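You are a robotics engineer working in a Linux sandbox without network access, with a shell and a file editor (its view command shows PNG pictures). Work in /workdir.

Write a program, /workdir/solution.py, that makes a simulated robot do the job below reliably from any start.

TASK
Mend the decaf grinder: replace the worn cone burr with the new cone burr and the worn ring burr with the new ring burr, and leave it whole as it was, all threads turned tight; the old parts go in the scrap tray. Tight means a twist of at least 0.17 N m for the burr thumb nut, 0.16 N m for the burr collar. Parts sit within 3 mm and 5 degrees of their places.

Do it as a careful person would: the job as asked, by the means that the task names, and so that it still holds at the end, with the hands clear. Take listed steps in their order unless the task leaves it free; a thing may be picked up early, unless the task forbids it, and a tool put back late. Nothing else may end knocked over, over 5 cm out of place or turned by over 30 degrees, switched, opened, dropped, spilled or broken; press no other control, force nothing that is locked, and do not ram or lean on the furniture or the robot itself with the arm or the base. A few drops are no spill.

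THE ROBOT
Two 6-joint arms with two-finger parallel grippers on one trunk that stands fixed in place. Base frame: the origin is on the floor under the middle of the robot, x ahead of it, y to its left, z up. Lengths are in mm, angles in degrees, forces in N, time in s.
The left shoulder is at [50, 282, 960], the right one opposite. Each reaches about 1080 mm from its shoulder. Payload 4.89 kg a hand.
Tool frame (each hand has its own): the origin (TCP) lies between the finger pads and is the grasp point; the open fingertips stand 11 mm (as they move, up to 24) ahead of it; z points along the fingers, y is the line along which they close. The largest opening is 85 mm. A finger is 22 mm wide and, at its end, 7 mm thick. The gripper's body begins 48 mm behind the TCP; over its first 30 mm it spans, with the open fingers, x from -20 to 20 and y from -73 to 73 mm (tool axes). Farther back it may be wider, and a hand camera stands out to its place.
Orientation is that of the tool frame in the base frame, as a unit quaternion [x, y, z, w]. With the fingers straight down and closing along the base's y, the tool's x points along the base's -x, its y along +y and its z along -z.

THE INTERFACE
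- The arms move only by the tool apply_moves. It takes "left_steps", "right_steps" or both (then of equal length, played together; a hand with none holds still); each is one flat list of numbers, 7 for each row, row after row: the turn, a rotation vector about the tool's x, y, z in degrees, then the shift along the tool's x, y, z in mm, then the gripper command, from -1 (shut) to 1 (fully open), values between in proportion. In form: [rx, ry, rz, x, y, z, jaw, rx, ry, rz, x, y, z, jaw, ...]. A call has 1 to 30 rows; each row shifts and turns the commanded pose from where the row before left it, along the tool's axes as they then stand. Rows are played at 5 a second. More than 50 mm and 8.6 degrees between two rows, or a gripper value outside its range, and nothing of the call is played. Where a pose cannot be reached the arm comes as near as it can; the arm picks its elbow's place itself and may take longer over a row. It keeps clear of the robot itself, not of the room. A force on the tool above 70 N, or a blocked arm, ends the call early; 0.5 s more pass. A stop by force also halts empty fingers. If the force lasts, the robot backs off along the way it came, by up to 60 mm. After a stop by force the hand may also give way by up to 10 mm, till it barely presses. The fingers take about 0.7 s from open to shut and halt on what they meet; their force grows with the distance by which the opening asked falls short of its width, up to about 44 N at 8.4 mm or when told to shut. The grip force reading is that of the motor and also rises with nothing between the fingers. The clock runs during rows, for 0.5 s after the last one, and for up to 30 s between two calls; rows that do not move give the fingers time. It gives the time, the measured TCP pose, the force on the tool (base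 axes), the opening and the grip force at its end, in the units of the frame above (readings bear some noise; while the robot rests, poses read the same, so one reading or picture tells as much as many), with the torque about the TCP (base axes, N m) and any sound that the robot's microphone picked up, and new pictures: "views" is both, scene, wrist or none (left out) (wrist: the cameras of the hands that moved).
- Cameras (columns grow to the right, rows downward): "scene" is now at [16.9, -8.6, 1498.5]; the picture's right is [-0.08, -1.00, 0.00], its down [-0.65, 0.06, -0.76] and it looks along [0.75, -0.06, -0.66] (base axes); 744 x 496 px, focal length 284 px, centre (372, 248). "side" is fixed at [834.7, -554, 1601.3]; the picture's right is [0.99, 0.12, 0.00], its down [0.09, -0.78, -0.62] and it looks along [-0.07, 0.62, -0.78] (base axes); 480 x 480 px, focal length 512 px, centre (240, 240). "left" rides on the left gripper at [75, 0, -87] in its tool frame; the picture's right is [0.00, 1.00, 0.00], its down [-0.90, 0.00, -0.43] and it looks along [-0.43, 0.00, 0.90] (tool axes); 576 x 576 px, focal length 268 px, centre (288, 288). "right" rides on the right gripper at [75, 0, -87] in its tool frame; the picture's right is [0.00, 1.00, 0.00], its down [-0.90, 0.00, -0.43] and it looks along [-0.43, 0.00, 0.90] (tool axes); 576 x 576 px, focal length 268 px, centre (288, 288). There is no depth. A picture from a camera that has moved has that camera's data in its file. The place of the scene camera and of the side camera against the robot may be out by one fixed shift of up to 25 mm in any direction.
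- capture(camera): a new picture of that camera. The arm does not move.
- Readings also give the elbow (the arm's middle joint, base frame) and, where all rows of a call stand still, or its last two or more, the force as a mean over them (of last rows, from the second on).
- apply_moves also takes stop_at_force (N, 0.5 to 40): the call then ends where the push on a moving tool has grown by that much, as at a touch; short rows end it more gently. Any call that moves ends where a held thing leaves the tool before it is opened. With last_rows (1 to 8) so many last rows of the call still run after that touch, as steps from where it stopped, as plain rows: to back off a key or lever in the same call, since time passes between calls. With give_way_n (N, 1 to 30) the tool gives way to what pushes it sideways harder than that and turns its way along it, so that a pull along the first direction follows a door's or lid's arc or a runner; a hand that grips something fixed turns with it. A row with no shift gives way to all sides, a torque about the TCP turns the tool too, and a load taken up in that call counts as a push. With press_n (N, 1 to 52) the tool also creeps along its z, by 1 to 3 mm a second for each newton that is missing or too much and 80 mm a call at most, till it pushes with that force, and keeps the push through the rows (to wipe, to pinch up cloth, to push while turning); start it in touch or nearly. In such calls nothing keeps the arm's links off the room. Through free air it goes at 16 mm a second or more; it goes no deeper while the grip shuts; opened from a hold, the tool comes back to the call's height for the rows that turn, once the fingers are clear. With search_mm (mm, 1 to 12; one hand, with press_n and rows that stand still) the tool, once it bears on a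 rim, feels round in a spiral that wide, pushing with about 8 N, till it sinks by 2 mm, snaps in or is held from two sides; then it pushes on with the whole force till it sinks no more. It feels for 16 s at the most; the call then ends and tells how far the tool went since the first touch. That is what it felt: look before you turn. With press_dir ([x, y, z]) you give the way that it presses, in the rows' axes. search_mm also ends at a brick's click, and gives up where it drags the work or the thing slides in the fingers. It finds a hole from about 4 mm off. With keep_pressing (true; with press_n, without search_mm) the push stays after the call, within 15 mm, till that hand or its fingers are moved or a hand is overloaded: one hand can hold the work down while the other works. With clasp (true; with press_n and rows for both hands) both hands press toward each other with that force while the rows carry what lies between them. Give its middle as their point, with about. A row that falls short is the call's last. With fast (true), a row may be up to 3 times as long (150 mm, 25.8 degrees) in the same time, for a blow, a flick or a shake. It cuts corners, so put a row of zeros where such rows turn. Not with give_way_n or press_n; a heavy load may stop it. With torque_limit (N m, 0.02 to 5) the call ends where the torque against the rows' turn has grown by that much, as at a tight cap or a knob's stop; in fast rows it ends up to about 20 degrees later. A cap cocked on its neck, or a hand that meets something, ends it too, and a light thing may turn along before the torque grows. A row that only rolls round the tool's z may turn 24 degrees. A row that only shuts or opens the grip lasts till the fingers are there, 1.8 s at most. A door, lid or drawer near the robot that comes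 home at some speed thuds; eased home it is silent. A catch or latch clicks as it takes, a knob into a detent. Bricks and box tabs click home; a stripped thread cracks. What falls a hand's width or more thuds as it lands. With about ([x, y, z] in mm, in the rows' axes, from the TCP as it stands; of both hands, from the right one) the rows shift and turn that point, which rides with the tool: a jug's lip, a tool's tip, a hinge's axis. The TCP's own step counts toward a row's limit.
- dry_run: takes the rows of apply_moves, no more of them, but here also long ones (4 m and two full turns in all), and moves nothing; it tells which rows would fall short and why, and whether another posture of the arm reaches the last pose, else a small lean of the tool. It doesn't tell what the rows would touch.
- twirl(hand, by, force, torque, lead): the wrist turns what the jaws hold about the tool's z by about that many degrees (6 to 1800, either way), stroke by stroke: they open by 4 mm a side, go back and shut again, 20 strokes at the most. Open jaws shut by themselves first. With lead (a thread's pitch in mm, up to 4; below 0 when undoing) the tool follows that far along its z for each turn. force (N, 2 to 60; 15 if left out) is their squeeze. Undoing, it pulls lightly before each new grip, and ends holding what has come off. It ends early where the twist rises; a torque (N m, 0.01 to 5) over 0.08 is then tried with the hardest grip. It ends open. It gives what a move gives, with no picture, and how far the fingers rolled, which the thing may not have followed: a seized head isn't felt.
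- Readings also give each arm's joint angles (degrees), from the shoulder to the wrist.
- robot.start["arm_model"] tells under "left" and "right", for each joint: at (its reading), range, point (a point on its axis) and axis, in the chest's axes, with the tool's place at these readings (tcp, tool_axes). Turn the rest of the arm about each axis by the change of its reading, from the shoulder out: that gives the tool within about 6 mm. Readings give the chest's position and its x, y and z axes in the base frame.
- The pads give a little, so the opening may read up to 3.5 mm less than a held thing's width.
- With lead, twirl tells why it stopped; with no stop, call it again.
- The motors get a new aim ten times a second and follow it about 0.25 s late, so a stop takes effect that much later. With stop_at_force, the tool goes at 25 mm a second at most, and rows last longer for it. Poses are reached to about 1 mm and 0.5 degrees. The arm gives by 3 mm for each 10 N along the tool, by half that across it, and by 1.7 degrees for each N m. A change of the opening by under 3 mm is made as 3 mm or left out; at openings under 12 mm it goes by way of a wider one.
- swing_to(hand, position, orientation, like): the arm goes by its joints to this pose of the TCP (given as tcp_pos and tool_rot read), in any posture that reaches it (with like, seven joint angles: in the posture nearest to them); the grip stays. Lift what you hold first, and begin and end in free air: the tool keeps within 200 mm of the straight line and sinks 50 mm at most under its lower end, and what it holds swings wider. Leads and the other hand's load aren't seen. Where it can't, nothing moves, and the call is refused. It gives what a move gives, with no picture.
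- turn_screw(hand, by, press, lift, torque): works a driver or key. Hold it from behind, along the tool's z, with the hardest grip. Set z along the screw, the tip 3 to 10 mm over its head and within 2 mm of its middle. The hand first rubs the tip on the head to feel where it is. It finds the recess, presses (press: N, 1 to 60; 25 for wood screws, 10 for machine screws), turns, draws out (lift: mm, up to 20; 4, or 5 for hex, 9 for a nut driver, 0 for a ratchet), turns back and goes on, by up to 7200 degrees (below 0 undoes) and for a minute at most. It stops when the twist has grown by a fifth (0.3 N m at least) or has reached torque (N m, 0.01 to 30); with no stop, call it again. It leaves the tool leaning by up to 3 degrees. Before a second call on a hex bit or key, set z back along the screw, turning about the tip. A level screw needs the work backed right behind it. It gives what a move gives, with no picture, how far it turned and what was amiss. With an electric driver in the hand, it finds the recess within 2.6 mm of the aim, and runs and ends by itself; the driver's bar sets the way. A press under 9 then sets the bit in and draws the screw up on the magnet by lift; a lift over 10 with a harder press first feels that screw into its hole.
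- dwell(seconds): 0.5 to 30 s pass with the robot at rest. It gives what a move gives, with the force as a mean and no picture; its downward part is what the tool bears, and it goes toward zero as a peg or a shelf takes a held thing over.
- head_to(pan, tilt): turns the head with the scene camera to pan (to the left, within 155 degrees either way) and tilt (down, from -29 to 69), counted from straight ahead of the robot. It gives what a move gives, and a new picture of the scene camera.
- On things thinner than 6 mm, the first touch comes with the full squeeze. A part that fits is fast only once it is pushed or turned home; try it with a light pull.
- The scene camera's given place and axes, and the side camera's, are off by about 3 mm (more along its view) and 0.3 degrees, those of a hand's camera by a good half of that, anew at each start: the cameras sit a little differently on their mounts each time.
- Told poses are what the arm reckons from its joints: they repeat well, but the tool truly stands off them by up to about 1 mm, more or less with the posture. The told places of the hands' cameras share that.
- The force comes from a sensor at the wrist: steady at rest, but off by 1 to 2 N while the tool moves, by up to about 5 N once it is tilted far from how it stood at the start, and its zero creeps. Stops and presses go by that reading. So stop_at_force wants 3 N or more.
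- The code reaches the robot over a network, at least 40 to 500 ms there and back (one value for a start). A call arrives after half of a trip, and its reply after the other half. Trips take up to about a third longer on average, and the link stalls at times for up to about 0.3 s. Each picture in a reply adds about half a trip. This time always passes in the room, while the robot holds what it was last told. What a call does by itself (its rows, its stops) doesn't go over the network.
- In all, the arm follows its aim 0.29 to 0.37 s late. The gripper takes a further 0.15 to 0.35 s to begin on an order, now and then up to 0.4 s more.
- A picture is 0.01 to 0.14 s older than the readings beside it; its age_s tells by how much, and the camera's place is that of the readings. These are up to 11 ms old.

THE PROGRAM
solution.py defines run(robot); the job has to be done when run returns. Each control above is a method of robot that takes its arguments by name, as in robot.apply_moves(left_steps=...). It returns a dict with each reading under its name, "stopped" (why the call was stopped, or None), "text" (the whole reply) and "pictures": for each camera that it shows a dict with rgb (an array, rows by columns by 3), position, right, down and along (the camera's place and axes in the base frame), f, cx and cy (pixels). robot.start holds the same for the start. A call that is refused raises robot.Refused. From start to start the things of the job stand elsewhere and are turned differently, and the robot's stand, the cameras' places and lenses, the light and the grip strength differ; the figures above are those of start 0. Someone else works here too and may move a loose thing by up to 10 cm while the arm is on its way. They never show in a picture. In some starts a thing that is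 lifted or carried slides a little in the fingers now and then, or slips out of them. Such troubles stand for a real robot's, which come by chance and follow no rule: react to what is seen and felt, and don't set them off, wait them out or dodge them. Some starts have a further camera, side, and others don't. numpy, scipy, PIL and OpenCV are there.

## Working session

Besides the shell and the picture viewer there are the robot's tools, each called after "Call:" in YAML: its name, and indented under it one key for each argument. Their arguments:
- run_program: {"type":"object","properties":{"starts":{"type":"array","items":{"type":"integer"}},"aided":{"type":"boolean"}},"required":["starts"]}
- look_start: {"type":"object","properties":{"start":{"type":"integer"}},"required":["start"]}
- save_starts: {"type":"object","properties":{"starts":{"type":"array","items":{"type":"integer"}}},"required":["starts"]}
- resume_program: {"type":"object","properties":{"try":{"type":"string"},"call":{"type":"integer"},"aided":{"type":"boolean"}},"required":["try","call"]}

Start 0 reads:
time: 0.0
left_tcp_pos: [605.9, 247.4, 1120.1]
left_tool_rot: [0.0, 1.0, 0.001, 0.0]
left_ft_force: [0.2, 0.3, 0.0]
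left_torque: [-0.04, 0.02, 0.0]
left_grip_width: 85.1
left_grasp_force: 0.2
left_joint angles: [4.0, 8.8, 0.0, 83.8, 92.6, 90.1, 4.0]
left_elbow: [125.1, 408.0, 1380.0]
right_tcp_pos: [654.2, -372.6, 1085.4]
right_tool_rot: [0.0, 1.0, -0.001, 0.0]
right_ft_force: [0.0, 0.1, 0.0]
right_torque: [-0.02, 0.0, 0.0]
right_grip_width: 85.1
right_grasp_force: 0.1
right_joint angles: [-8.4, 12.5, 0.0, 84.5, 97.0, 90.1, -8.4]
right_elbow: [152.0, -426.1, 1374.8]
chest position: [0.1, 0.0, 960.1]
chest axes: [[1.0, 0.0, 0.0], [0.0, 1.0, 0.0], [0.0, 0.0, 1.0]]
head pan, tilt: [-4.8, 40.9]
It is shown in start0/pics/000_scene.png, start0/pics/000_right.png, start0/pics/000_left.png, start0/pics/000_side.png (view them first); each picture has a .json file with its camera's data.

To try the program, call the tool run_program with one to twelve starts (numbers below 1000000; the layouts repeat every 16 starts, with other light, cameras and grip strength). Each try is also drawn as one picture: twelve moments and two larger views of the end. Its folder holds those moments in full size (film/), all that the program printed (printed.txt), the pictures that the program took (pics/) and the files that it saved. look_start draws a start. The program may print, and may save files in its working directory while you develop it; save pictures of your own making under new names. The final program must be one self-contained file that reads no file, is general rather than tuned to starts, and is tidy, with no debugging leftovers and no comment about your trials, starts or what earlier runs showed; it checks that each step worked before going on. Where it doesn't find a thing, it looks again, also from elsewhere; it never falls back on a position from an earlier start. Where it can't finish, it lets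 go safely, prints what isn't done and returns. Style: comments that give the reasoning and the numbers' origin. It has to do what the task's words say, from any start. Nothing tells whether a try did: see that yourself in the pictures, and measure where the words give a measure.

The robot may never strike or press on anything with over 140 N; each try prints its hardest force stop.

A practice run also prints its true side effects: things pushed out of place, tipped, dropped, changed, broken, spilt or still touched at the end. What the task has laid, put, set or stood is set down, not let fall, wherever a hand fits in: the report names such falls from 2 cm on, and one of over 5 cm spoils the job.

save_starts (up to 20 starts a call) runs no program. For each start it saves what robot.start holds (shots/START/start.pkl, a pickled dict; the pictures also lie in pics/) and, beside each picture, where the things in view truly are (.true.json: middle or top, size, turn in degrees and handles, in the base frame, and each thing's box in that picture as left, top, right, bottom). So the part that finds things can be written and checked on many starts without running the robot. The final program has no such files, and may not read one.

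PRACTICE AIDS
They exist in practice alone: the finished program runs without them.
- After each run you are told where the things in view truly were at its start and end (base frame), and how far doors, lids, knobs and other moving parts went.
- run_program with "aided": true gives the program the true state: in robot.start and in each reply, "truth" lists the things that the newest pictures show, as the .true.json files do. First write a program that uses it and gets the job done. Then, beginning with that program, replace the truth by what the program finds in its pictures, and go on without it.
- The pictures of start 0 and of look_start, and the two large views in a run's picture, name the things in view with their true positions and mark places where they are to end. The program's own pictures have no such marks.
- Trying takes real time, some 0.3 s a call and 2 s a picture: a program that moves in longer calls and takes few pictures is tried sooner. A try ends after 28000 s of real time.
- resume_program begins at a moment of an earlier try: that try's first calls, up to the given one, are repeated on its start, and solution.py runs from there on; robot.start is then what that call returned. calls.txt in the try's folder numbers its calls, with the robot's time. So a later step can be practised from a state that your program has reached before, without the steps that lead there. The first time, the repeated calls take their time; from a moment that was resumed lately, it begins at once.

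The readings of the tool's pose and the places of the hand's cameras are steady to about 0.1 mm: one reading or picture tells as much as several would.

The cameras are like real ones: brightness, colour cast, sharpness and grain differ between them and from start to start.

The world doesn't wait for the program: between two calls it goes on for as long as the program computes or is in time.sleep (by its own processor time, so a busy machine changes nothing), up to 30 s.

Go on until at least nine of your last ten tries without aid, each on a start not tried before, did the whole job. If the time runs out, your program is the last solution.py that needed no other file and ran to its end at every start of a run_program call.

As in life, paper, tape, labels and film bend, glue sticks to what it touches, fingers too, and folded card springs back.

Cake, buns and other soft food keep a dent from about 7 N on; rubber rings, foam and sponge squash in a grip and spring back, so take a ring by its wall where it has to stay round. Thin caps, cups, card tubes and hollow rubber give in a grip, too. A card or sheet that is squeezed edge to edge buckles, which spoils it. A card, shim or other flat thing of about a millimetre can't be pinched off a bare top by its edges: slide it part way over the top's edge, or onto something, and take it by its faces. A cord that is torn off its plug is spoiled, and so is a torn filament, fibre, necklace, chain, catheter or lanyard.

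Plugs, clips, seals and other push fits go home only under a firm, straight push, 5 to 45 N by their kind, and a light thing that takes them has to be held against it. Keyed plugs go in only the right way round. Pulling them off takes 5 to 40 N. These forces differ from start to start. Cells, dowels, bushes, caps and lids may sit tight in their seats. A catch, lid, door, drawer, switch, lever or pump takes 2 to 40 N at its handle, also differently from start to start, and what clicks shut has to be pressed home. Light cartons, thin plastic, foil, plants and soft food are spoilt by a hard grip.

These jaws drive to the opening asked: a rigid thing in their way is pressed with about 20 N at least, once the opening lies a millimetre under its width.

```bash
cd /workdir; ls -laR . | head -50; cat start0/pics/*.json; nproc; free -g; python3 -V
```

```text
.:
total 16
drwxr-xr-x  4 agent agent 4096 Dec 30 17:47 .
drwxr-xr-x 22 root  root  4096 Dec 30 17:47 ..
drwxr-xr-x  2 agent agent 4096 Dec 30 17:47 pics
drwxr-xr-x  3 agent agent 4096 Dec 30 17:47 start0

./pics:
total 8
drwxr-xr-x 2 agent agent 4096 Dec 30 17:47 .
drwxr-xr-x 4 agent agent 4096 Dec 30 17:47 ..

./start0:
total 12
drwxr-xr-x 3 agent agent 4096 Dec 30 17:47 .
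drwxr-xr-x 4 agent agent 4096 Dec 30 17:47 ..
drwxr-xr-x 2 agent agent 4096 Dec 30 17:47 pics

./start0/pics:
total 1876
drwxr-xr-x 2 agent agent   4096 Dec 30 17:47 .
drwxr-xr-x 3 agent agent   4096 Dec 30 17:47 ..
-rw-r--r-- 1 agent agent    192 Jan  1  1970 000_left.json
-rw-r--r-- 1 agent agent 512453 Jan  1  1970 000_left.png
-rw-r--r-- 1 agent agent    195 Jan  1  1970 000_right.json
-rw-r--r-- 1 agent agent 415003 Jan  1  1970 000_right.png
-rw-r--r-- 1 agent agent    193 Jan  1  1970 000_scene.json
-rw-r--r-- 1 agent agent 566309 Jan  1  1970 000_scene.png
-rw-r--r-- 1 agent agent    194 Jan  1  1970 000_side.json
-rw-r--r-- 1 agent agent 392289 Jan  1  1970 000_side.png
{"position": [530.7, 246.6, 1206.4], "right": [0.0015, 1.0, 0.0024], "down": [0.9023, -0.0024, 0.4312], "along": [0.4312, 0.0016, -0.9023], "f": 267.7, "cx": 288.0, "cy": 288.0, "age_s": 0.13}{"position": [578.1, -372.2, 1172.8], "right": [0.0004, 1.0, -0.0012], "down": [0.9022, 0.0002, 0.4315], "along": [0.4315, -0.0012, -0.9022], "f": 267.7, "cx": 288.0, "cy": 288.0, "age_s": 0.124}{"position": [16.9, -8.6, 1498.5], "right": [-0.0842, -0.9965, 0.0], "down": [-0.6526, 0.0551, -0.7557], "along": [0.753, -0.0636, -0.655], "f": 283.9, "cx": 372.0, "cy": 248.0, "age_s": 0.117}{"position": [834.7, -554.0, 1601.3], "right": [0.9931, 0.1176, 0.0], "down": [0.0919, -0.776, -0.624], "along": [-0.0734, 0.6197, -0.7814], "f": 512.4, "cx": 240.0, "cy": 240.0, "age_s": 0.112}2
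               total        used        free      shared  buff/cache   available
Mem:               3           0           3           0           0           3
Swap:              0           0           0
Python 3.13.15
```

View /workdir/start0/pics/000_scene.png

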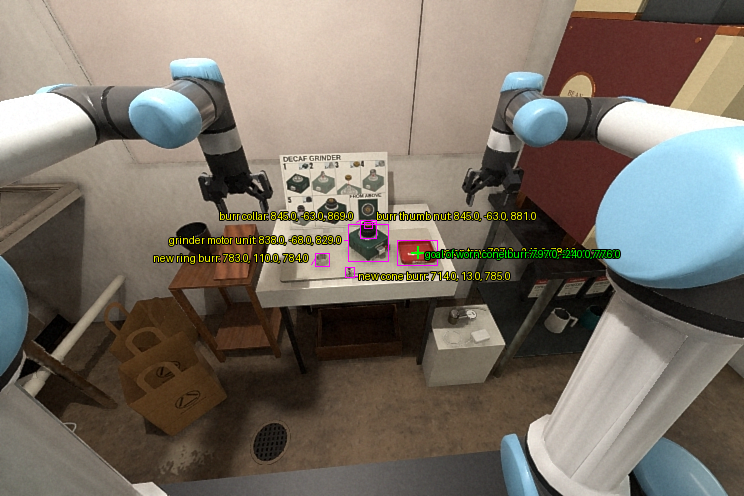

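View /workdir/start0/pics/000_right.png

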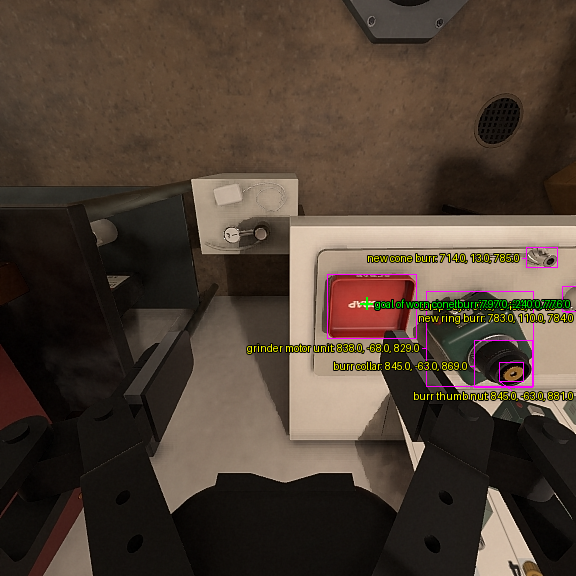

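View /workdir/start0/pics/000_left.png

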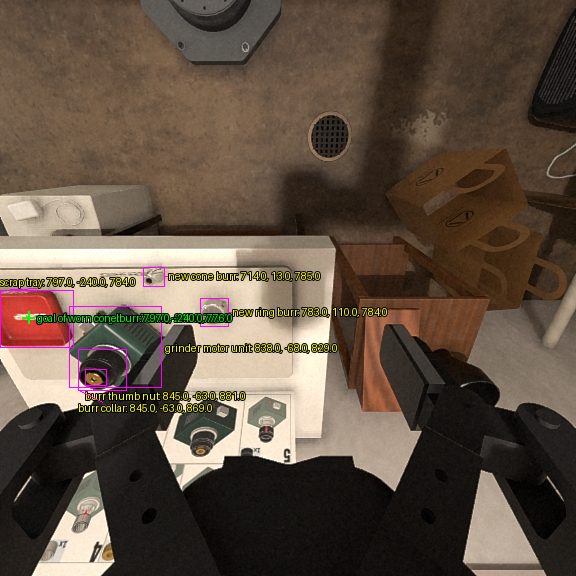

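View /workdir/start0/pics/000_side.png

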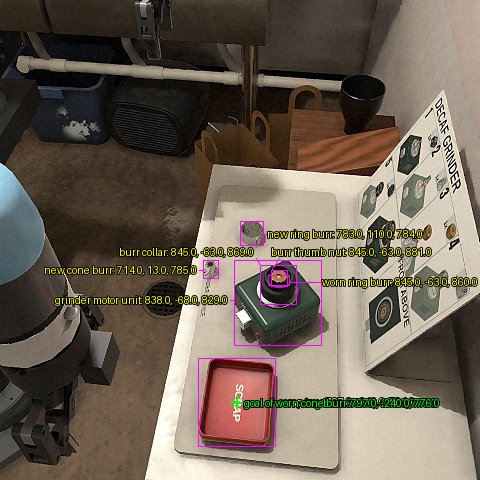

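Call:
save_starts:
  starts: [0,1,2,3,4,5,6,7,8,9,10,11,12,13,14,15]

```text
shots/0: start.pkl, pics/000_scene.true.json, pics/000_right.true.json, pics/000_left.true.json, pics/000_side.true.json
shots/1: start.pkl, pics/000_scene.true.json, pics/000_right.true.json, pics/000_left.true.json, pics/000_side.true.json
shots/2: start.pkl, pics/000_scene.true.json, pics/000_right.true.json, pics/000_left.true.json, pics/000_side.true.json
shots/3: start.pkl, pics/000_scene.true.json, pics/000_right.true.json, pics/000_left.true.json, pics/000_side.true.json
shots/4: start.pkl, pics/000_scene.true.json, pics/000_right.true.json, pics/000_left.true.json, pics/000_side.true.json
shots/5: start.pkl, pics/000_scene.true.json, pics/000_right.true.json, pics/000_left.true.json, pics/000_side.true.json
shots/6: start.pkl, pics/000_scene.true.json, pics/000_right.true.json, pics/000_left.true.json, pics/000_side.true.json
shots/7: start.pkl, pics/000_scene.true.json, pics/000_right.true.json, pics/000_left.true.json, pics/000_side.true.json
shots/8: start.pkl, pics/000_scene.true.json, pics/000_right.true.json, pics/000_left.true.json, pics/000_side.true.json
shots/9: start.pkl, pics/000_scene.true.json, pics/000_right.true.json, pics/000_left.true.json, pics/000_side.true.json
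shots/10: start.pkl, pics/000_scene.true.json, pics/000_right.true.json, pics/000_left.true.json, pics/000_side.true.json
shots/11: start.pkl, pics/000_scene.true.json, pics/000_right.true.json, pics/000_left.true.json, pics/000_side.true.json
shots/12: start.pkl, pics/000_scene.true.json, pics/000_right.true.json, pics/000_left.true.json, pics/000_side.true.json
shots/13: start.pkl, pics/000_scene.true.json, pics/000_right.true.json, pics/000_left.true.json, pics/000_side.true.json
shots/14: start.pkl, pics/000_scene.true.json, pics/000_right.true.json, pics/000_left.true.json, pics/000_side.true.json
shots/15: start.pkl, pics/000_scene.true.json, pics/000_right.true.json, pics/000_left.true.json, pics/000_side.true.json
```

```bash
cd /workdir; ls shots/0 shots/0/pics; cat shots/0/pics/000_side.true.json; echo; cat shots/0/pics/000_right.true.json; echo; python3 -c "
import pickle
s=pickle.load(open('shots/0/start.pkl','rb'))
for k,v in s.items():
    if k=='pictures':
        for c,p in v.items(): print(c,{a:(b if a!='rgb' else b.shape) for a,b in p.items()})
    else: print(k,repr(v))
"; pip list 2>/dev/null
```

```text
shots/0:
pics
start.pkl

shots/0/pics:
000_left.json
000_left.png
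000_left.true.json
000_right.json
000_right.png
000_right.true.json
000_scene.json
000_scene.png
000_scene.true.json
000_side.json
000_side.png
000_side.true.json
{"time_s": 0.0, "things": [{"name": "grinder motor unit", "centre": [838.0, -68.0, 829.0], "size": [110.0, 138.0, 114.0], "yaw": -52.0, "tilt": 0, "foot_top_z": [772.0, 886.0], "box": [234, 260, 321, 345]}, {"name": "new cone burr", "centre": [714.0, 13.0, 785.0], "size": [29.0, 28.0, 26.0], "yaw": -160.0, "tilt": 0, "foot_top_z": [772.0, 798.0], "box": [203, 260, 218, 278]}, {"name": "new ring burr", "centre": [783.0, 110.0, 784.0], "size": [52.0, 46.0, 24.0], "yaw": 129.0, "tilt": 0, "foot_top_z": [772.0, 796.0], "box": [240, 221, 263, 245]}, {"name": "burr thumb nut", "centre": [845.0, -63.0, 881.0], "size": [25.0, 25.0, 15.0], "yaw": -52.0, "tilt": 0, "foot_top_z": [874.0, 889.0], "box": [271, 270, 287, 286]}, {"name": "burr collar", "centre": [845.0, -63.0, 869.0], "size": [60.0, 60.0, 38.0], "yaw": -52.0, "tilt": 0, "foot_top_z": [850.0, 888.0], "box": [260, 265, 296, 304]}, {"name": "worn ring burr", "centre": [845.0, -63.0, 860.0], "size": [52.0, 46.0, 24.0], "yaw": -52.0, "tilt": 0, "foot_top_z": [848.0, 872.0], "box": [268, 275, 289, 285]}, {"name": "burr scrap", "top": [797.0, -240.0, 776.0], "size": [124.0, 104.0], "yaw": -89.0}, {"name": "scrap tray", "centre": [797.0, -240.0, 784.0], "size": [130.0, 110.0, 25.0], "yaw": -89.0, "tilt": 0, "foot_top_z": [772.0, 797.0], "box": [198, 358, 275, 446]}]}
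{"time_s": 0.0, "things": [{"name": "grinder motor unit", "centre": [838.0, -68.0, 829.0], "size": [110.0, 138.0, 114.0], "yaw": -52.0, "tilt": 0, "foot_top_z": [772.0, 886.0], "box": [426, 291, 533, 386]}, {"name": "new cone burr", "centre": [714.0, 13.0, 785.0], "size": [29.0, 28.0, 26.0], "yaw": -160.0, "tilt": 0, "foot_top_z": [772.0, 798.0], "box": [526, 247, 557, 267]}, {"name": "new ring burr", "centre": [783.0, 110.0, 784.0], "size": [52.0, 46.0, 24.0], "yaw": 129.0, "tilt": 0, "foot_top_z": [772.0, 796.0], "box": [562, 286, 576, 311]}, {"name": "burr thumb nut", "centre": [845.0, -63.0, 881.0], "size": [25.0, 25.0, 15.0], "yaw": -52.0, "tilt": 0, "foot_top_z": [874.0, 889.0], "box": [499, 362, 523, 381]}, {"name": "burr collar", "centre": [845.0, -63.0, 869.0], "size": [60.0, 60.0, 38.0], "yaw": -52.0, "tilt": 0, "foot_top_z": [850.0, 888.0], "box": [474, 340, 532, 387]}, {"name": "worn ring burr", "centre": [845.0, -63.0, 860.0], "size": [52.0, 46.0, 24.0], "yaw": -52.0, "tilt": 0, "foot_top_z": [848.0, 872.0]}, {"name": "burr scrap", "top": [797.0, -240.0, 776.0], "size": [124.0, 104.0], "yaw": -89.0}, {"name": "scrap tray", "centre": [797.0, -240.0, 784.0], "size": [130.0, 110.0, 25.0], "yaw": -89.0, "tilt": 0, "foot_top_z": [772.0, 797.0], "box": [327, 274, 416, 338]}]}
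stopped None
text 'time: 0.0\nleft_tcp_pos: [605.9, 247.4, 1120.1]\nleft_tool_rot: [0.0, 1.0, 0.001, 0.0]\nleft_ft_force: [0.2, 0.3, 0.0]\nleft_torque: [-0.04, 0.02, 0.0]\nleft_grip_width: 85.1\nleft_grasp_force: 0.2\nleft_joint angles: [4.0, 8.8, 0.0, 83.8, 92.6, 90.1, 4.0]\nleft_elbow: [125.1, 408.0, 1380.0]\nright_tcp_pos: [654.2, -372.6, 1085.4]\nright_tool_rot: [0.0, 1.0, -0.001, 0.0]\nright_ft_force: [0.0, 0.1, 0.0]\nright_torque: [-0.02, 0.0, 0.0]\nright_grip_width: 85.1\nright_grasp_force: 0.1\nright_joint angles: [-8.4, 12.5, 0.0, 84.5, 97.0, 90.1, -8.4]\nright_elbow: [152.0, -426.1, 1374.8]\nchest position: [0.1, 0.0, 960.1]\nchest axes: [[1.0, 0.0, 0.0], [0.0, 1.0, 0.0], [0.0, 0.0, 1.0]]\nhead pan, tilt: [-4.8, 40.9]'
time 0.0
left_tcp_pos [605.9, 247.4, 1120.1]
left_tool_rot [0.0, 1.0, 0.001, 0.0]
left_ft_force [0.2, 0.3, 0.0]
left_torque [-0.04, 0.02, 0.0]
left_grip_width 85.1
left_grasp_force 0.2
left_joint angles [4.0, 8.8, 0.0, 83.8, 92.6, 90.1, 4.0]
left_elbow [125.1, 408.0, 1380.0]
right_tcp_pos [654.2, -372.6, 1085.4]
right_tool_rot [0.0, 1.0, -0.001, 0.0]
right_ft_force [0.0, 0.1, 0.0]
right_torque [-0.02, 0.0, 0.0]
right_grip_width 85.1
right_grasp_force 0.1
right_joint angles [-8.4, 12.5, 0.0, 84.5, 97.0, 90.1, -8.4]
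right_elbow [152.0, -426.1, 1374.8]
chest position [0.1, 0.0, 960.1]
chest axes [[1.0, 0.0, 0.0], [0.0, 1.0, 0.0], [0.0, 0.0, 1.0]]
head pan, tilt [-4.8, 40.9]
scene {'position': array([  16.9,   -8.6, 1498.5]), 'right': array([-0.0842, -0.9965,  0.    ]), 'down': array([-0.6526,  0.0551, -0.7557]), 'along': array([ 0.753 , -0.0636, -0.655 ]), 'f': 283.9, 'cx': 372.0, 'cy': 248.0, 'age_s': 0.117, 'rgb': (496, 744, 3)}
right {'position': array([ 578.1, -372.2, 1172.8]), 'right': array([ 4.0e-04,  1.0e+00, -1.2e-03]), 'down': array([9.022e-01, 2.000e-04, 4.315e-01]), 'along': array([ 0.4315, -0.0012, -0.9022]), 'f': 267.7, 'cx': 288.0, 'cy': 288.0, 'age_s': 0.124, 'rgb': (576, 576, 3)}
left {'position': array([ 530.7,  246.6, 1206.4]), 'right': array([0.0015, 1.    , 0.0024]), 'down': array([ 0.9023, -0.0024,  0.4312]), 'along': array([ 0.4312,  0.0016, -0.9023]), 'f': 267.7, 'cx': 288.0, 'cy': 288.0, 'age_s': 0.13, 'rgb': (576, 576, 3)}
side {'position': array([ 834.7, -554. , 1601.3]), 'right': array([0.9931, 0.1176, 0.    ]), 'down': array([ 0.0919, -0.776 , -0.624 ]), 'along': array([-0.0734,  0.6197, -0.7814]), 'f': 512.4, 'cx': 240.0, 'cy': 240.0, 'age_s': 0.112, 'rgb': (480, 480, 3)}
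arm_model {'left': {'at': [4.05, 8.83, 0.01, 83.79, 92.61, 90.07, 4.0], 'range': [[-170.0, 170.0], [-95.0, 112.0], [0.0, 0.0], [2.0, 164.0], [-66.0, 273.0], [-170.0, 170.0], [-175.0, 175.0]], 'point': [[60.0, 420.0, 0.0], [50.3, 282.3, 0.0], [50.3, 282.3, 0.0], [124.6, 408.4, 420.0], [515.2, 380.8, 402.0], [506.2, 254.1, 402.0], [606.0, 247.2, 302.0]], 'axis': [[0.0, 0.0, -1.0], [0.0706, 0.9975, 0.0], [0.0, 0.0, 0.0], [0.0706, 0.9975, 0.0], [-0.0706, -0.9975, 0.0], [0.9975, -0.0706, -0.0003], [0.0002, -0.0012, 1.0]], 'slides': [False, False, False, False, False, False, False], 'tcp': [605.9, 247.3, 160.0], 'tool_axes': [[-1.0, 0.0009, 0.0002], [0.0009, 1.0, 0.0012], [-0.0002, 0.0012, -1.0]]}, 'right': {'at': [-8.38, 12.46, 0.0, 84.5, 96.98, 90.12, -8.39], 'range': [[-170.0, 170.0], [-95.0, 112.0], [0.0, 0.0], [2.0, 164.0], [-66.0, 273.0], [-170.0, 170.0], [-175.0, 175.0]], 'point': [[60.0, -420.0, 0.0], [80.1, -283.5, 0.0], [80.1, -283.5, 0.0], [151.8, -426.4, 415.0], [536.7, -483.1, 367.5], [555.2, -357.5, 367.5], [654.1, -372.3, 267.5]], 'axis': [[0.0, 0.0, 1.0], [0.1457, 0.9893, 0.0], [0.0, 0.0, 0.0], [0.1457, 0.9893, 0.0], [-0.1457, -0.9893, 0.0], [-0.9893, 0.1457, -0.0003], [0.0, -0.0021, -1.0]], 'slides': [False, False, False, False, False, False, False], 'tcp': [654.1, -372.6, 125.4], 'tool_axes': [[-1.0, -0.0002, 0.0], [-0.0002, 1.0, -0.0021], [0.0, -0.0021, -1.0]]}}
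```

```bash
cd /workdir; cat > show_truth.py <<'E'
import json,glob,pickle,sys
for s in (map(int,sys.argv[1:]) if len(sys.argv)>1 else range(16)):
    T={}
    for f in glob.glob(f'shots/{s}/pics/*.true.json'):
        for t in json.load(open(f))['things']: T[t['name']]=t
    st=pickle.load(open(f'shots/{s}/start.pkl','rb'))
    print('==',s,list(st['pictures']),st['left_tcp_pos'],st['right_tcp_pos'],st['chest position'],st['head pan, tilt'],[p['f'] for p in st['pictures'].values()])
    for n,t in sorted(T.items()): print('   ',n,t.get('centre',t.get('top')),t['size'],t['yaw'],t.get('foot_top_z'))
E
python3 show_truth.py; python3 -c "import cv2,scipy,numpy;print(cv2.__version__,scipy.__version__,numpy.__version__)"; python3 -c "import matplotlib"; python3 -c "import torch"; python3 -c "import mujoco"; which gcc
```

```text
== 0 ['scene', 'right', 'left', 'side'] [605.9, 247.4, 1120.1] [654.2, -372.6, 1085.4] [0.1, 0.0, 960.1] [-4.8, 40.9] [283.9, 267.7, 267.7, 512.4]
    burr collar [845.0, -63.0, 869.0] [60.0, 60.0, 38.0] -52.0 [850.0, 888.0]
    burr scrap [797.0, -240.0, 776.0] [124.0, 104.0] -89.0 None
    burr thumb nut [845.0, -63.0, 881.0] [25.0, 25.0, 15.0] -52.0 [874.0, 889.0]
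    grinder motor unit [838.0, -68.0, 829.0] [110.0, 138.0, 114.0] -52.0 [772.0, 886.0]
    new cone burr [714.0, 13.0, 785.0] [29.0, 28.0, 26.0] -160.0 [772.0, 798.0]
    new ring burr [783.0, 110.0, 784.0] [52.0, 46.0, 24.0] 129.0 [772.0, 796.0]
    scrap tray [797.0, -240.0, 784.0] [130.0, 110.0, 25.0] -89.0 [772.0, 797.0]
    worn ring burr [845.0, -63.0, 860.0] [52.0, 46.0, 24.0] -52.0 [848.0, 872.0]
== 1 ['scene', 'right', 'left', 'side'] [546.4, 124.2, 1126.3] [620.4, -349.3, 1117.5] [0.0, -0.1, 960.1] [-10.3, 41.5] [309.4, 267.7, 267.7, 632.5]
    burr collar [813.0, -116.0, 869.0] [60.0, 60.0, 38.0] -85.0 [850.0, 888.0]
    burr scrap [734.0, -262.0, 776.0] [124.0, 104.0] -92.0 None
    burr thumb nut [813.0, -116.0, 881.0] [25.0, 25.0, 15.0] -85.0 [874.0, 889.0]
    grinder motor unit [804.0, -117.0, 829.0] [110.0, 138.0, 114.0] -85.0 [772.0, 886.0]
    new cone burr [725.0, 8.0, 785.0] [29.0, 28.0, 26.0] 122.0 [772.0, 798.0]
    new ring burr [801.0, -4.0, 784.0] [52.0, 46.0, 24.0] 107.0 [772.0, 796.0]
    scrap tray [734.0, -262.0, 784.0] [130.0, 110.0, 25.0] -92.0 [772.0, 797.0]
== 2 ['scene', 'right', 'left', 'side'] [509.2, 234.5, 1076.9] [520.6, -207.1, 1067.7] [0.0, -0.1, 960.0] [-5.1, 36.6] [322.4, 267.7, 267.7, 659.4]
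    burr collar [799.0, 17.0, 869.0] [60.0, 60.0, 38.0] -97.0 [850.0, 888.0]
    burr scrap [792.0, -151.0, 776.0] [124.0, 104.0] -92.0 None
    burr thumb nut [799.0, 17.0, 881.0] [25.0, 25.0, 15.0] -97.0 [874.0, 889.0]
    grinder motor unit [790.0, 18.0, 829.0] [110.0, 138.0, 114.0] -97.0 [772.0, 886.0]
    new cone burr [917.0, 194.0, 785.0] [29.0, 28.0, 26.0] -120.0 [772.0, 798.0]
    new ring burr [825.0, 231.0, 784.0] [52.0, 46.0, 24.0] 172.0 [772.0, 796.0]
    scrap tray [792.0, -151.0, 784.0] [130.0, 110.0, 25.0] -92.0 [772.0, 797.0]
    worn cone burr [799.0, 17.0, 861.0] [29.0, 28.0, 26.0] -97.0 [848.0, 874.0]
    worn ring burr [799.0, 17.0, 860.0] [52.0, 46.0, 24.0] -97.0 [848.0, 872.0]
== 3 ['scene', 'right', 'left', 'side'] [615.9, 188.7, 1076.8] [485.3, -349.0, 1144.2] [0.1, -0.0, 959.9] [-5.4, 39.3] [309.8, 267.7, 267.7, 553.2]
    burr collar [864.0, -179.0, 869.0] [60.0, 60.0, 38.0] -54.0 [850.0, 888.0]
    burr scrap [804.0, -348.0, 776.0] [124.0, 104.0] -90.0 None
    burr thumb nut [864.0, -179.0, 881.0] [25.0, 25.0, 15.0] -54.0 [874.0, 889.0]
    grinder motor unit [856.0, -184.0, 829.0] [110.0, 138.0, 114.0] -54.0 [772.0, 886.0]
    new cone burr [822.0, 73.0, 785.0] [29.0, 28.0, 26.0] -71.0 [772.0, 798.0]
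    new ring burr [882.0, 125.0, 784.0] [52.0, 46.0, 24.0] 107.0 [772.0, 796.0]
    worn ring burr [864.0, -179.0, 860.0] [52.0, 46.0, 24.0] -54.0 [848.0, 872.0]
== 4 ['scene', 'right', 'left', 'side'] [610.8, 196.7, 1107.3] [532.0, -176.4, 1088.8] [-0.2, 0.0, 960.0] [-3.4, 41.1] [348.0, 267.7, 267.7, 540.3]
    burr collar [804.0, -37.0, 869.0] [60.0, 60.0, 38.0] -72.0 [850.0, 888.0]
    burr scrap [798.0, -204.0, 776.0] [124.0, 104.0] -90.0 None
    burr thumb nut [804.0, -37.0, 881.0] [25.0, 25.0, 15.0] -72.0 [874.0, 889.0]
    grinder motor unit [796.0, -40.0, 829.0] [110.0, 138.0, 114.0] -72.0 [772.0, 886.0]
    new cone burr [738.0, 86.0, 785.0] [29.0, 28.0, 26.0] -70.0 [772.0, 798.0]
    new ring burr [790.0, 207.0, 784.0] [52.0, 46.0, 24.0] 50.0 [772.0, 796.0]
    scrap tray [798.0, -204.0, 784.0] [130.0, 110.0, 25.0] -90.0 [772.0, 797.0]
    worn cone burr [804.0, -37.0, 861.0] [29.0, 28.0, 26.0] -72.0 [848.0, 874.0]
    worn ring burr [804.0, -37.0, 860.0] [52.0, 46.0, 24.0] -72.0 [848.0, 872.0]
== 5 ['scene', 'right', 'left', 'side'] [548.2, 281.8, 1138.2] [518.8, -211.5, 1127.2] [-0.0, -0.1, 960.1] [5.1, 43.5] [306.1, 267.7, 267.7, 486.3]
    burr collar [773.0, 78.0, 869.0] [60.0, 60.0, 38.0] -83.0 [850.0, 888.0]
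    burr scrap [745.0, -159.0, 776.0] [124.0, 104.0] -90.0 None
    burr thumb nut [773.0, 78.0, 881.0] [25.0, 25.0, 15.0] -83.0 [874.0, 889.0]
    grinder motor unit [765.0, 76.0, 829.0] [110.0, 138.0, 114.0] -83.0 [772.0, 886.0]
    new cone burr [740.0, -28.0, 785.0] [29.0, 28.0, 26.0] -114.0 [772.0, 798.0]
    new ring burr [881.0, 264.0, 784.0] [52.0, 46.0, 24.0] 113.0 [772.0, 796.0]
    scrap tray [745.0, -159.0, 784.0] [130.0, 110.0, 25.0] -90.0 [772.0, 797.0]
    worn ring burr [773.0, 78.0, 860.0] [52.0, 46.0, 24.0] -83.0 [848.0, 872.0]
== 6 ['scene', 'right', 'left', 'side'] [678.7, 308.4, 1062.7] [508.4, -235.3, 1056.1] [-0.2, 0.0, 960.0] [-9.2, 42.3] [300.8, 267.7, 267.7, 659.4]
    burr collar [812.0, -27.0, 869.0] [60.0, 60.0, 38.0] -73.0 [850.0, 888.0]
    burr scrap [737.0, -261.0, 776.0] [124.0, 104.0] -90.0 None
    burr thumb nut [812.0, -27.0, 881.0] [25.0, 25.0, 15.0] -73.0 [874.0, 889.0]
    grinder motor unit [804.0, -30.0, 829.0] [110.0, 138.0, 114.0] -73.0 [772.0, 886.0]
    grinder service board [773.0, -56.0, 766.0] [580.0, 255.0, 12.0] -90.0 [760.0, 772.0]
    new cone burr [678.0, -106.0, 785.0] [29.0, 28.0, 26.0] 97.0 [772.0, 798.0]
    new ring burr [870.0, 99.0, 784.0] [52.0, 46.0, 24.0] -51.0 [772.0, 796.0]
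    scrap tray [737.0, -261.0, 784.0] [130.0, 110.0, 25.0] -90.0 [772.0, 797.0]
    worn cone burr [812.0, -27.0, 861.0] [29.0, 28.0, 26.0] -73.0 [848.0, 874.0]
    worn ring burr [812.0, -27.0, 860.0] [52.0, 46.0, 24.0] -73.0 [848.0, 872.0]
== 7 ['scene', 'right', 'left', 'side'] [533.0, 173.3, 1070.7] [659.5, -416.1, 1047.5] [-0.2, -0.1, 960.0] [4.3, 37.8] [347.4, 267.7, 267.7, 659.4]
    burr collar [838.0, -66.0, 869.0] [60.0, 60.0, 38.0] -69.0 [850.0, 888.0]
    burr scrap [793.0, -263.0, 776.0] [124.0, 104.0] -90.0 None
    burr thumb nut [838.0, -66.0, 881.0] [25.0, 25.0, 15.0] -69.0 [874.0, 889.0]
    grinder motor unit [829.0, -69.0, 829.0] [110.0, 138.0, 114.0] -69.0 [772.0, 886.0]
    new cone burr [802.0, 80.0, 785.0] [29.0, 28.0, 26.0] -112.0 [772.0, 798.0]
    new ring burr [923.0, 59.0, 784.0] [52.0, 46.0, 24.0] -28.0 [772.0, 796.0]
    scrap tray [793.0, -263.0, 784.0] [130.0, 110.0, 25.0] -90.0 [772.0, 797.0]
    worn cone burr [838.0, -66.0, 861.0] [29.0, 28.0, 26.0] -69.0 [848.0, 874.0]
    worn ring burr [838.0, -66.0, 860.0] [52.0, 46.0, 24.0] -69.0 [848.0, 872.0]
== 8 ['scene', 'right', 'left', 'side'] [647.0, 246.9, 1087.4] [562.6, -278.0, 1137.1] [-0.0, 0.0, 959.9] [0.3, 40.6] [339.4, 267.7, 267.7, 560.8]
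    burr collar [823.0, -46.0, 869.0] [60.0, 60.0, 38.0] -91.0 [850.0, 888.0]
    burr scrap [793.0, -231.0, 776.0] [124.0, 104.0] -89.0 None
    burr thumb nut [823.0, -46.0, 881.0] [25.0, 25.0, 15.0] -91.0 [874.0, 889.0]
    grinder motor unit [814.0, -46.0, 829.0] [110.0, 138.0, 114.0] -91.0 [772.0, 886.0]
    new cone burr [778.0, 87.0, 785.0] [29.0, 28.0, 26.0] 160.0 [772.0, 798.0]
    new ring burr [870.0, 231.0, 784.0] [52.0, 46.0, 24.0] -161.0 [772.0, 796.0]
    scrap tray [793.0, -231.0, 784.0] [130.0, 110.0, 25.0] -89.0 [772.0, 797.0]
    worn ring burr [823.0, -46.0, 860.0] [52.0, 46.0, 24.0] -91.0 [848.0, 872.0]
== 9 ['scene', 'right', 'left', 'side'] [590.1, 263.4, 1065.0] [547.1, -253.6, 1116.3] [-0.0, -0.1, 959.9] [-4.3, 38.4] [287.8, 267.7, 267.7, 548.9]
    burr collar [896.0, -100.0, 869.0] [60.0, 60.0, 38.0] -99.0 [850.0, 888.0]
    burr scrap [884.0, -263.0, 776.0] [124.0, 104.0] -91.0 None
    burr thumb nut [896.0, -100.0, 881.0] [25.0, 25.0, 15.0] -99.0 [874.0, 889.0]
    grinder motor unit [887.0, -98.0, 829.0] [110.0, 138.0, 114.0] -99.0 [772.0, 886.0]
    new cone burr [940.0, 230.0, 785.0] [29.0, 28.0, 26.0] -178.0 [772.0, 798.0]
    new ring burr [874.0, 105.0, 784.0] [52.0, 46.0, 24.0] -8.0 [772.0, 796.0]
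    worn cone burr [896.0, -100.0, 861.0] [29.0, 28.0, 26.0] -99.0 [848.0, 874.0]
    worn ring burr [896.0, -100.0, 860.0] [52.0, 46.0, 24.0] -99.0 [848.0, 872.0]
== 10 ['scene', 'right', 'left', 'side'] [587.4, 267.7, 1098.6] [612.6, -333.6, 1141.2] [-0.0, -0.1, 960.1] [1.0, 40.6] [378.4, 267.7, 267.7, 659.4]
    burr collar [834.0, -88.0, 869.0] [60.0, 60.0, 38.0] -82.0 [850.0, 888.0]
    burr scrap [833.0, -244.0, 776.0] [124.0, 104.0] -91.0 None
    burr thumb nut [834.0, -88.0, 881.0] [25.0, 25.0, 15.0] -82.0 [874.0, 889.0]
    grinder motor unit [825.0, -90.0, 829.0] [110.0, 138.0, 114.0] -82.0 [772.0, 886.0]
    new cone burr [853.0, 265.0, 779.0] [29.0, 28.0, 26.0] 163.0 [758.0, 799.0]
    new ring burr [847.0, 20.0, 784.0] [52.0, 46.0, 24.0] -173.0 [772.0, 796.0]
    scrap tray [833.0, -244.0, 784.0] [130.0, 110.0, 25.0] -91.0 [772.0, 797.0]
    worn cone burr [834.0, -88.0, 861.0] [29.0, 28.0, 26.0] -82.0 [848.0, 874.0]
    worn ring burr [834.0, -88.0, 860.0] [52.0, 46.0, 24.0] -82.0 [848.0, 872.0]
== 11 ['scene', 'right', 'left', 'side'] [681.1, 343.2, 1057.7] [530.9, -181.0, 1050.8] [0.1, -0.0, 960.0] [-4.5, 41.9] [332.5, 267.7, 267.7, 659.4]
    burr collar [791.0, -43.0, 869.0] [60.0, 60.0, 38.0] -70.0 [850.0, 888.0]
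    burr scrap [787.0, -203.0, 776.0] [124.0, 104.0] -91.0 None
    burr thumb nut [791.0, -43.0, 881.0] [25.0, 25.0, 15.0] -70.0 [874.0, 889.0]
    grinder motor unit [783.0, -46.0, 829.0] [110.0, 138.0, 114.0] -70.0 [772.0, 886.0]
    grinder service board [825.0, 2.0, 766.0] [580.0, 255.0, 12.0] -91.0 [760.0, 772.0]
    new cone burr [922.0, 212.0, 785.0] [29.0, 28.0, 26.0] 93.0 [772.0, 798.0]
    new ring burr [930.0, 141.0, 784.0] [52.0, 46.0, 24.0] -125.0 [772.0, 796.0]
    scrap tray [787.0, -203.0, 784.0] [130.0, 110.0, 25.0] -91.0 [772.0, 797.0]
    worn cone burr [791.0, -43.0, 861.0] [29.0, 28.0, 26.0] -70.0 [848.0, 874.0]
    worn ring burr [791.0, -43.0, 860.0] [52.0, 46.0, 24.0] -70.0 [848.0, 872.0]
== 12 ['scene', 'right', 'left', 'side'] [605.9, 198.1, 1043.9] [533.2, -172.9, 1147.0] [-0.2, -0.3, 960.0] [0.6, 38.7] [306.8, 267.7, 267.7, 615.8]
    burr collar [880.0, -59.0, 869.0] [60.0, 60.0, 38.0] -81.0 [850.0, 888.0]
    burr scrap [831.0, -208.0, 776.0] [124.0, 104.0] -90.0 None
    burr thumb nut [880.0, -59.0, 881.0] [25.0, 25.0, 15.0] -81.0 [874.0, 889.0]
    grinder motor unit [871.0, -61.0, 829.0] [110.0, 138.0, 114.0] -81.0 [772.0, 886.0]
    grinder service board [866.0, -3.0, 766.0] [580.0, 255.0, 12.0] -90.0 [760.0, 772.0]
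    new cone burr [911.0, 301.0, 779.0] [29.0, 28.0, 26.0] -97.0 [759.0, 798.0]
    new ring burr [923.0, 234.0, 784.0] [52.0, 46.0, 24.0] 101.0 [772.0, 796.0]
    worn cone burr [880.0, -59.0, 861.0] [29.0, 28.0, 26.0] -81.0 [848.0, 874.0]
    worn ring burr [880.0, -59.0, 860.0] [52.0, 46.0, 24.0] -81.0 [848.0, 872.0]
== 13 ['scene', 'right', 'left', 'side'] [636.6, 373.1, 1139.6] [529.4, -183.8, 1082.7] [-0.0, 0.0, 960.1] [0.2, 40.2] [360.4, 267.7, 267.7, 512.3]
    burr collar [838.0, 55.0, 869.0] [60.0, 60.0, 38.0] -96.0 [850.0, 888.0]
    burr scrap [806.0, -194.0, 776.0] [124.0, 104.0] -89.0 None
    burr thumb nut [838.0, 55.0, 881.0] [25.0, 25.0, 15.0] -96.0 [874.0, 889.0]
    grinder motor unit [829.0, 56.0, 829.0] [110.0, 138.0, 114.0] -96.0 [772.0, 886.0]
    new cone burr [945.0, 82.0, 785.0] [29.0, 28.0, 26.0] -55.0 [772.0, 798.0]
    new ring burr [808.0, 276.0, 784.0] [52.0, 46.0, 24.0] 75.0 [772.0, 796.0]
    scrap tray [806.0, -194.0, 784.0] [130.0, 110.0, 25.0] -89.0 [772.0, 797.0]
    worn cone burr [838.0, 55.0, 861.0] [29.0, 28.0, 26.0] -96.0 [848.0, 874.0]
    worn ring burr [838.0, 55.0, 860.0] [52.0, 46.0, 24.0] -96.0 [848.0, 872.0]
== 14 ['scene', 'right', 'left', 'side'] [615.1, 171.6, 1086.9] [493.5, -265.6, 1132.5] [0.0, -0.1, 960.1] [-15.7, 43.0] [371.8, 267.7, 267.7, 620.9]
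    burr collar [800.0, -121.0, 869.0] [60.0, 60.0, 38.0] -89.0 [850.0, 888.0]
    burr scrap [729.0, -267.0, 776.0] [124.0, 104.0] -90.0 None
    burr thumb nut [800.0, -121.0, 881.0] [25.0, 25.0, 15.0] -89.0 [874.0, 889.0]
    grinder motor unit [791.0, -121.0, 829.0] [110.0, 138.0, 114.0] -89.0 [772.0, 886.0]
    grinder service board [766.0, -62.0, 766.0] [580.0, 255.0, 12.0] -90.0 [760.0, 772.0]
    new cone burr [744.0, 10.0, 785.0] [29.0, 28.0, 26.0] 59.0 [772.0, 798.0]
    new ring burr [785.0, 199.0, 784.0] [52.0, 46.0, 24.0] -147.0 [772.0, 796.0]
    scrap tray [729.0, -267.0, 784.0] [130.0, 110.0, 25.0] -90.0 [772.0, 797.0]
    worn cone burr [800.0, -121.0, 861.0] [29.0, 28.0, 26.0] -89.0 [848.0, 874.0]
    worn ring burr [800.0, -121.0, 860.0] [52.0, 46.0, 24.0] -89.0 [848.0, 872.0]
== 15 ['scene', 'right', 'left', 'side'] [501.2, 251.1, 1071.2] [521.0, -206.1, 1055.2] [-0.2, 0.1, 960.0] [5.3, 46.2] [376.7, 267.7, 267.7, 613.9]
    burr collar [776.0, 40.0, 869.0] [60.0, 60.0, 38.0] -99.0 [850.0, 888.0]
    burr scrap [785.0, -201.0, 776.0] [124.0, 104.0] -90.0 None
    burr thumb nut [776.0, 40.0, 881.0] [25.0, 25.0, 15.0] -99.0 [874.0, 889.0]
    grinder motor unit [767.0, 41.0, 829.0] [110.0, 138.0, 114.0] -99.0 [772.0, 886.0]
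    new cone burr [787.0, 139.0, 785.0] [29.0, 28.0, 26.0] 22.0 [772.0, 798.0]
    new ring burr [886.0, 25.0, 784.0] [52.0, 46.0, 24.0] -11.0 [772.0, 796.0]
    scrap tray [785.0, -201.0, 784.0] [130.0, 110.0, 25.0] -90.0 [772.0, 797.0]
    worn cone burr [776.0, 40.0, 861.0] [29.0, 28.0, 26.0] -99.0 [848.0, 874.0]
    worn ring burr [776.0, 40.0, 860.0] [52.0, 46.0, 24.0] -99.0 [848.0, 872.0]
4.12.0 1.16.1 2.3.5Traceback (most recent call last):
  File "<string>", line 1, in <module>
    import matplotlib
ModuleNotFoundError: No module named 'matplotlib'
Traceback (most recent call last):
  File "<string>", line 1, in <module>
    import torch
ModuleNotFoundError: No module named 'torch'
which: no gcc in (/usr/local/sbin:/usr/local/bin:/usr/sbin:/usr/bin:/sbin:/bin)
```

```bash
cd /workdir; python3 -c "
import pickle,numpy as np,cv2
ims=[pickle.load(open(f'shots/{s}/start.pkl','rb'))['pictures']['side']['rgb'] for s in range(16)]
m=np.vstack([np.hstack(ims[i*4:i*4+4]) for i in range(4)])
cv2.imwrite('/tmp/m.png',m[...,::-1])
"; grep -h -o '{"name": "new cone burr[^}]*}' shots/1[02]/pics/*.true.json
```

```text
{"name": "new cone burr", "centre": [853.0, 265.0, 779.0], "size": [29.0, 28.0, 26.0], "yaw": 163.0, "tilt": 32, "foot_top_z": [758.0, 799.0], "box": [279, 346, 296, 364]}
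{"name": "new cone burr", "centre": [853.0, 265.0, 779.0], "size": [29.0, 28.0, 26.0], "yaw": 163.0, "tilt": 32, "foot_top_z": [758.0, 799.0], "box": [567, 323, 576, 337]}
{"name": "new cone burr", "centre": [853.0, 265.0, 779.0], "size": [29.0, 28.0, 26.0], "yaw": 163.0, "tilt": 32, "foot_top_z": [758.0, 799.0], "box": [283, 241, 295, 253]}
{"name": "new cone burr", "centre": [853.0, 265.0, 779.0], "size": [29.0, 28.0, 26.0], "yaw": 163.0, "tilt": 32, "foot_top_z": [758.0, 799.0], "box": [54, 239, 78, 258]}
{"name": "new cone burr", "centre": [911.0, 301.0, 779.0], "size": [29.0, 28.0, 26.0], "yaw": -97.0, "tilt": 32, "foot_top_z": [759.0, 798.0], "box": [333, 383, 353, 404]}
{"name": "new cone burr", "centre": [911.0, 301.0, 779.0], "size": [29.0, 28.0, 26.0], "yaw": -97.0, "tilt": 32, "foot_top_z": [759.0, 798.0], "box": [489, 373, 508, 389]}
{"name": "new cone burr", "centre": [911.0, 301.0, 779.0], "size": [29.0, 28.0, 26.0], "yaw": -97.0, "tilt": 32, "foot_top_z": [759.0, 798.0], "box": [287, 243, 297, 252]}
{"name": "new cone burr", "centre": [911.0, 301.0, 779.0], "size": [29.0, 28.0, 26.0], "yaw": -97.0, "tilt": 32, "foot_top_z": [759.0, 798.0], "box": [80, 190, 102, 209]}
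```

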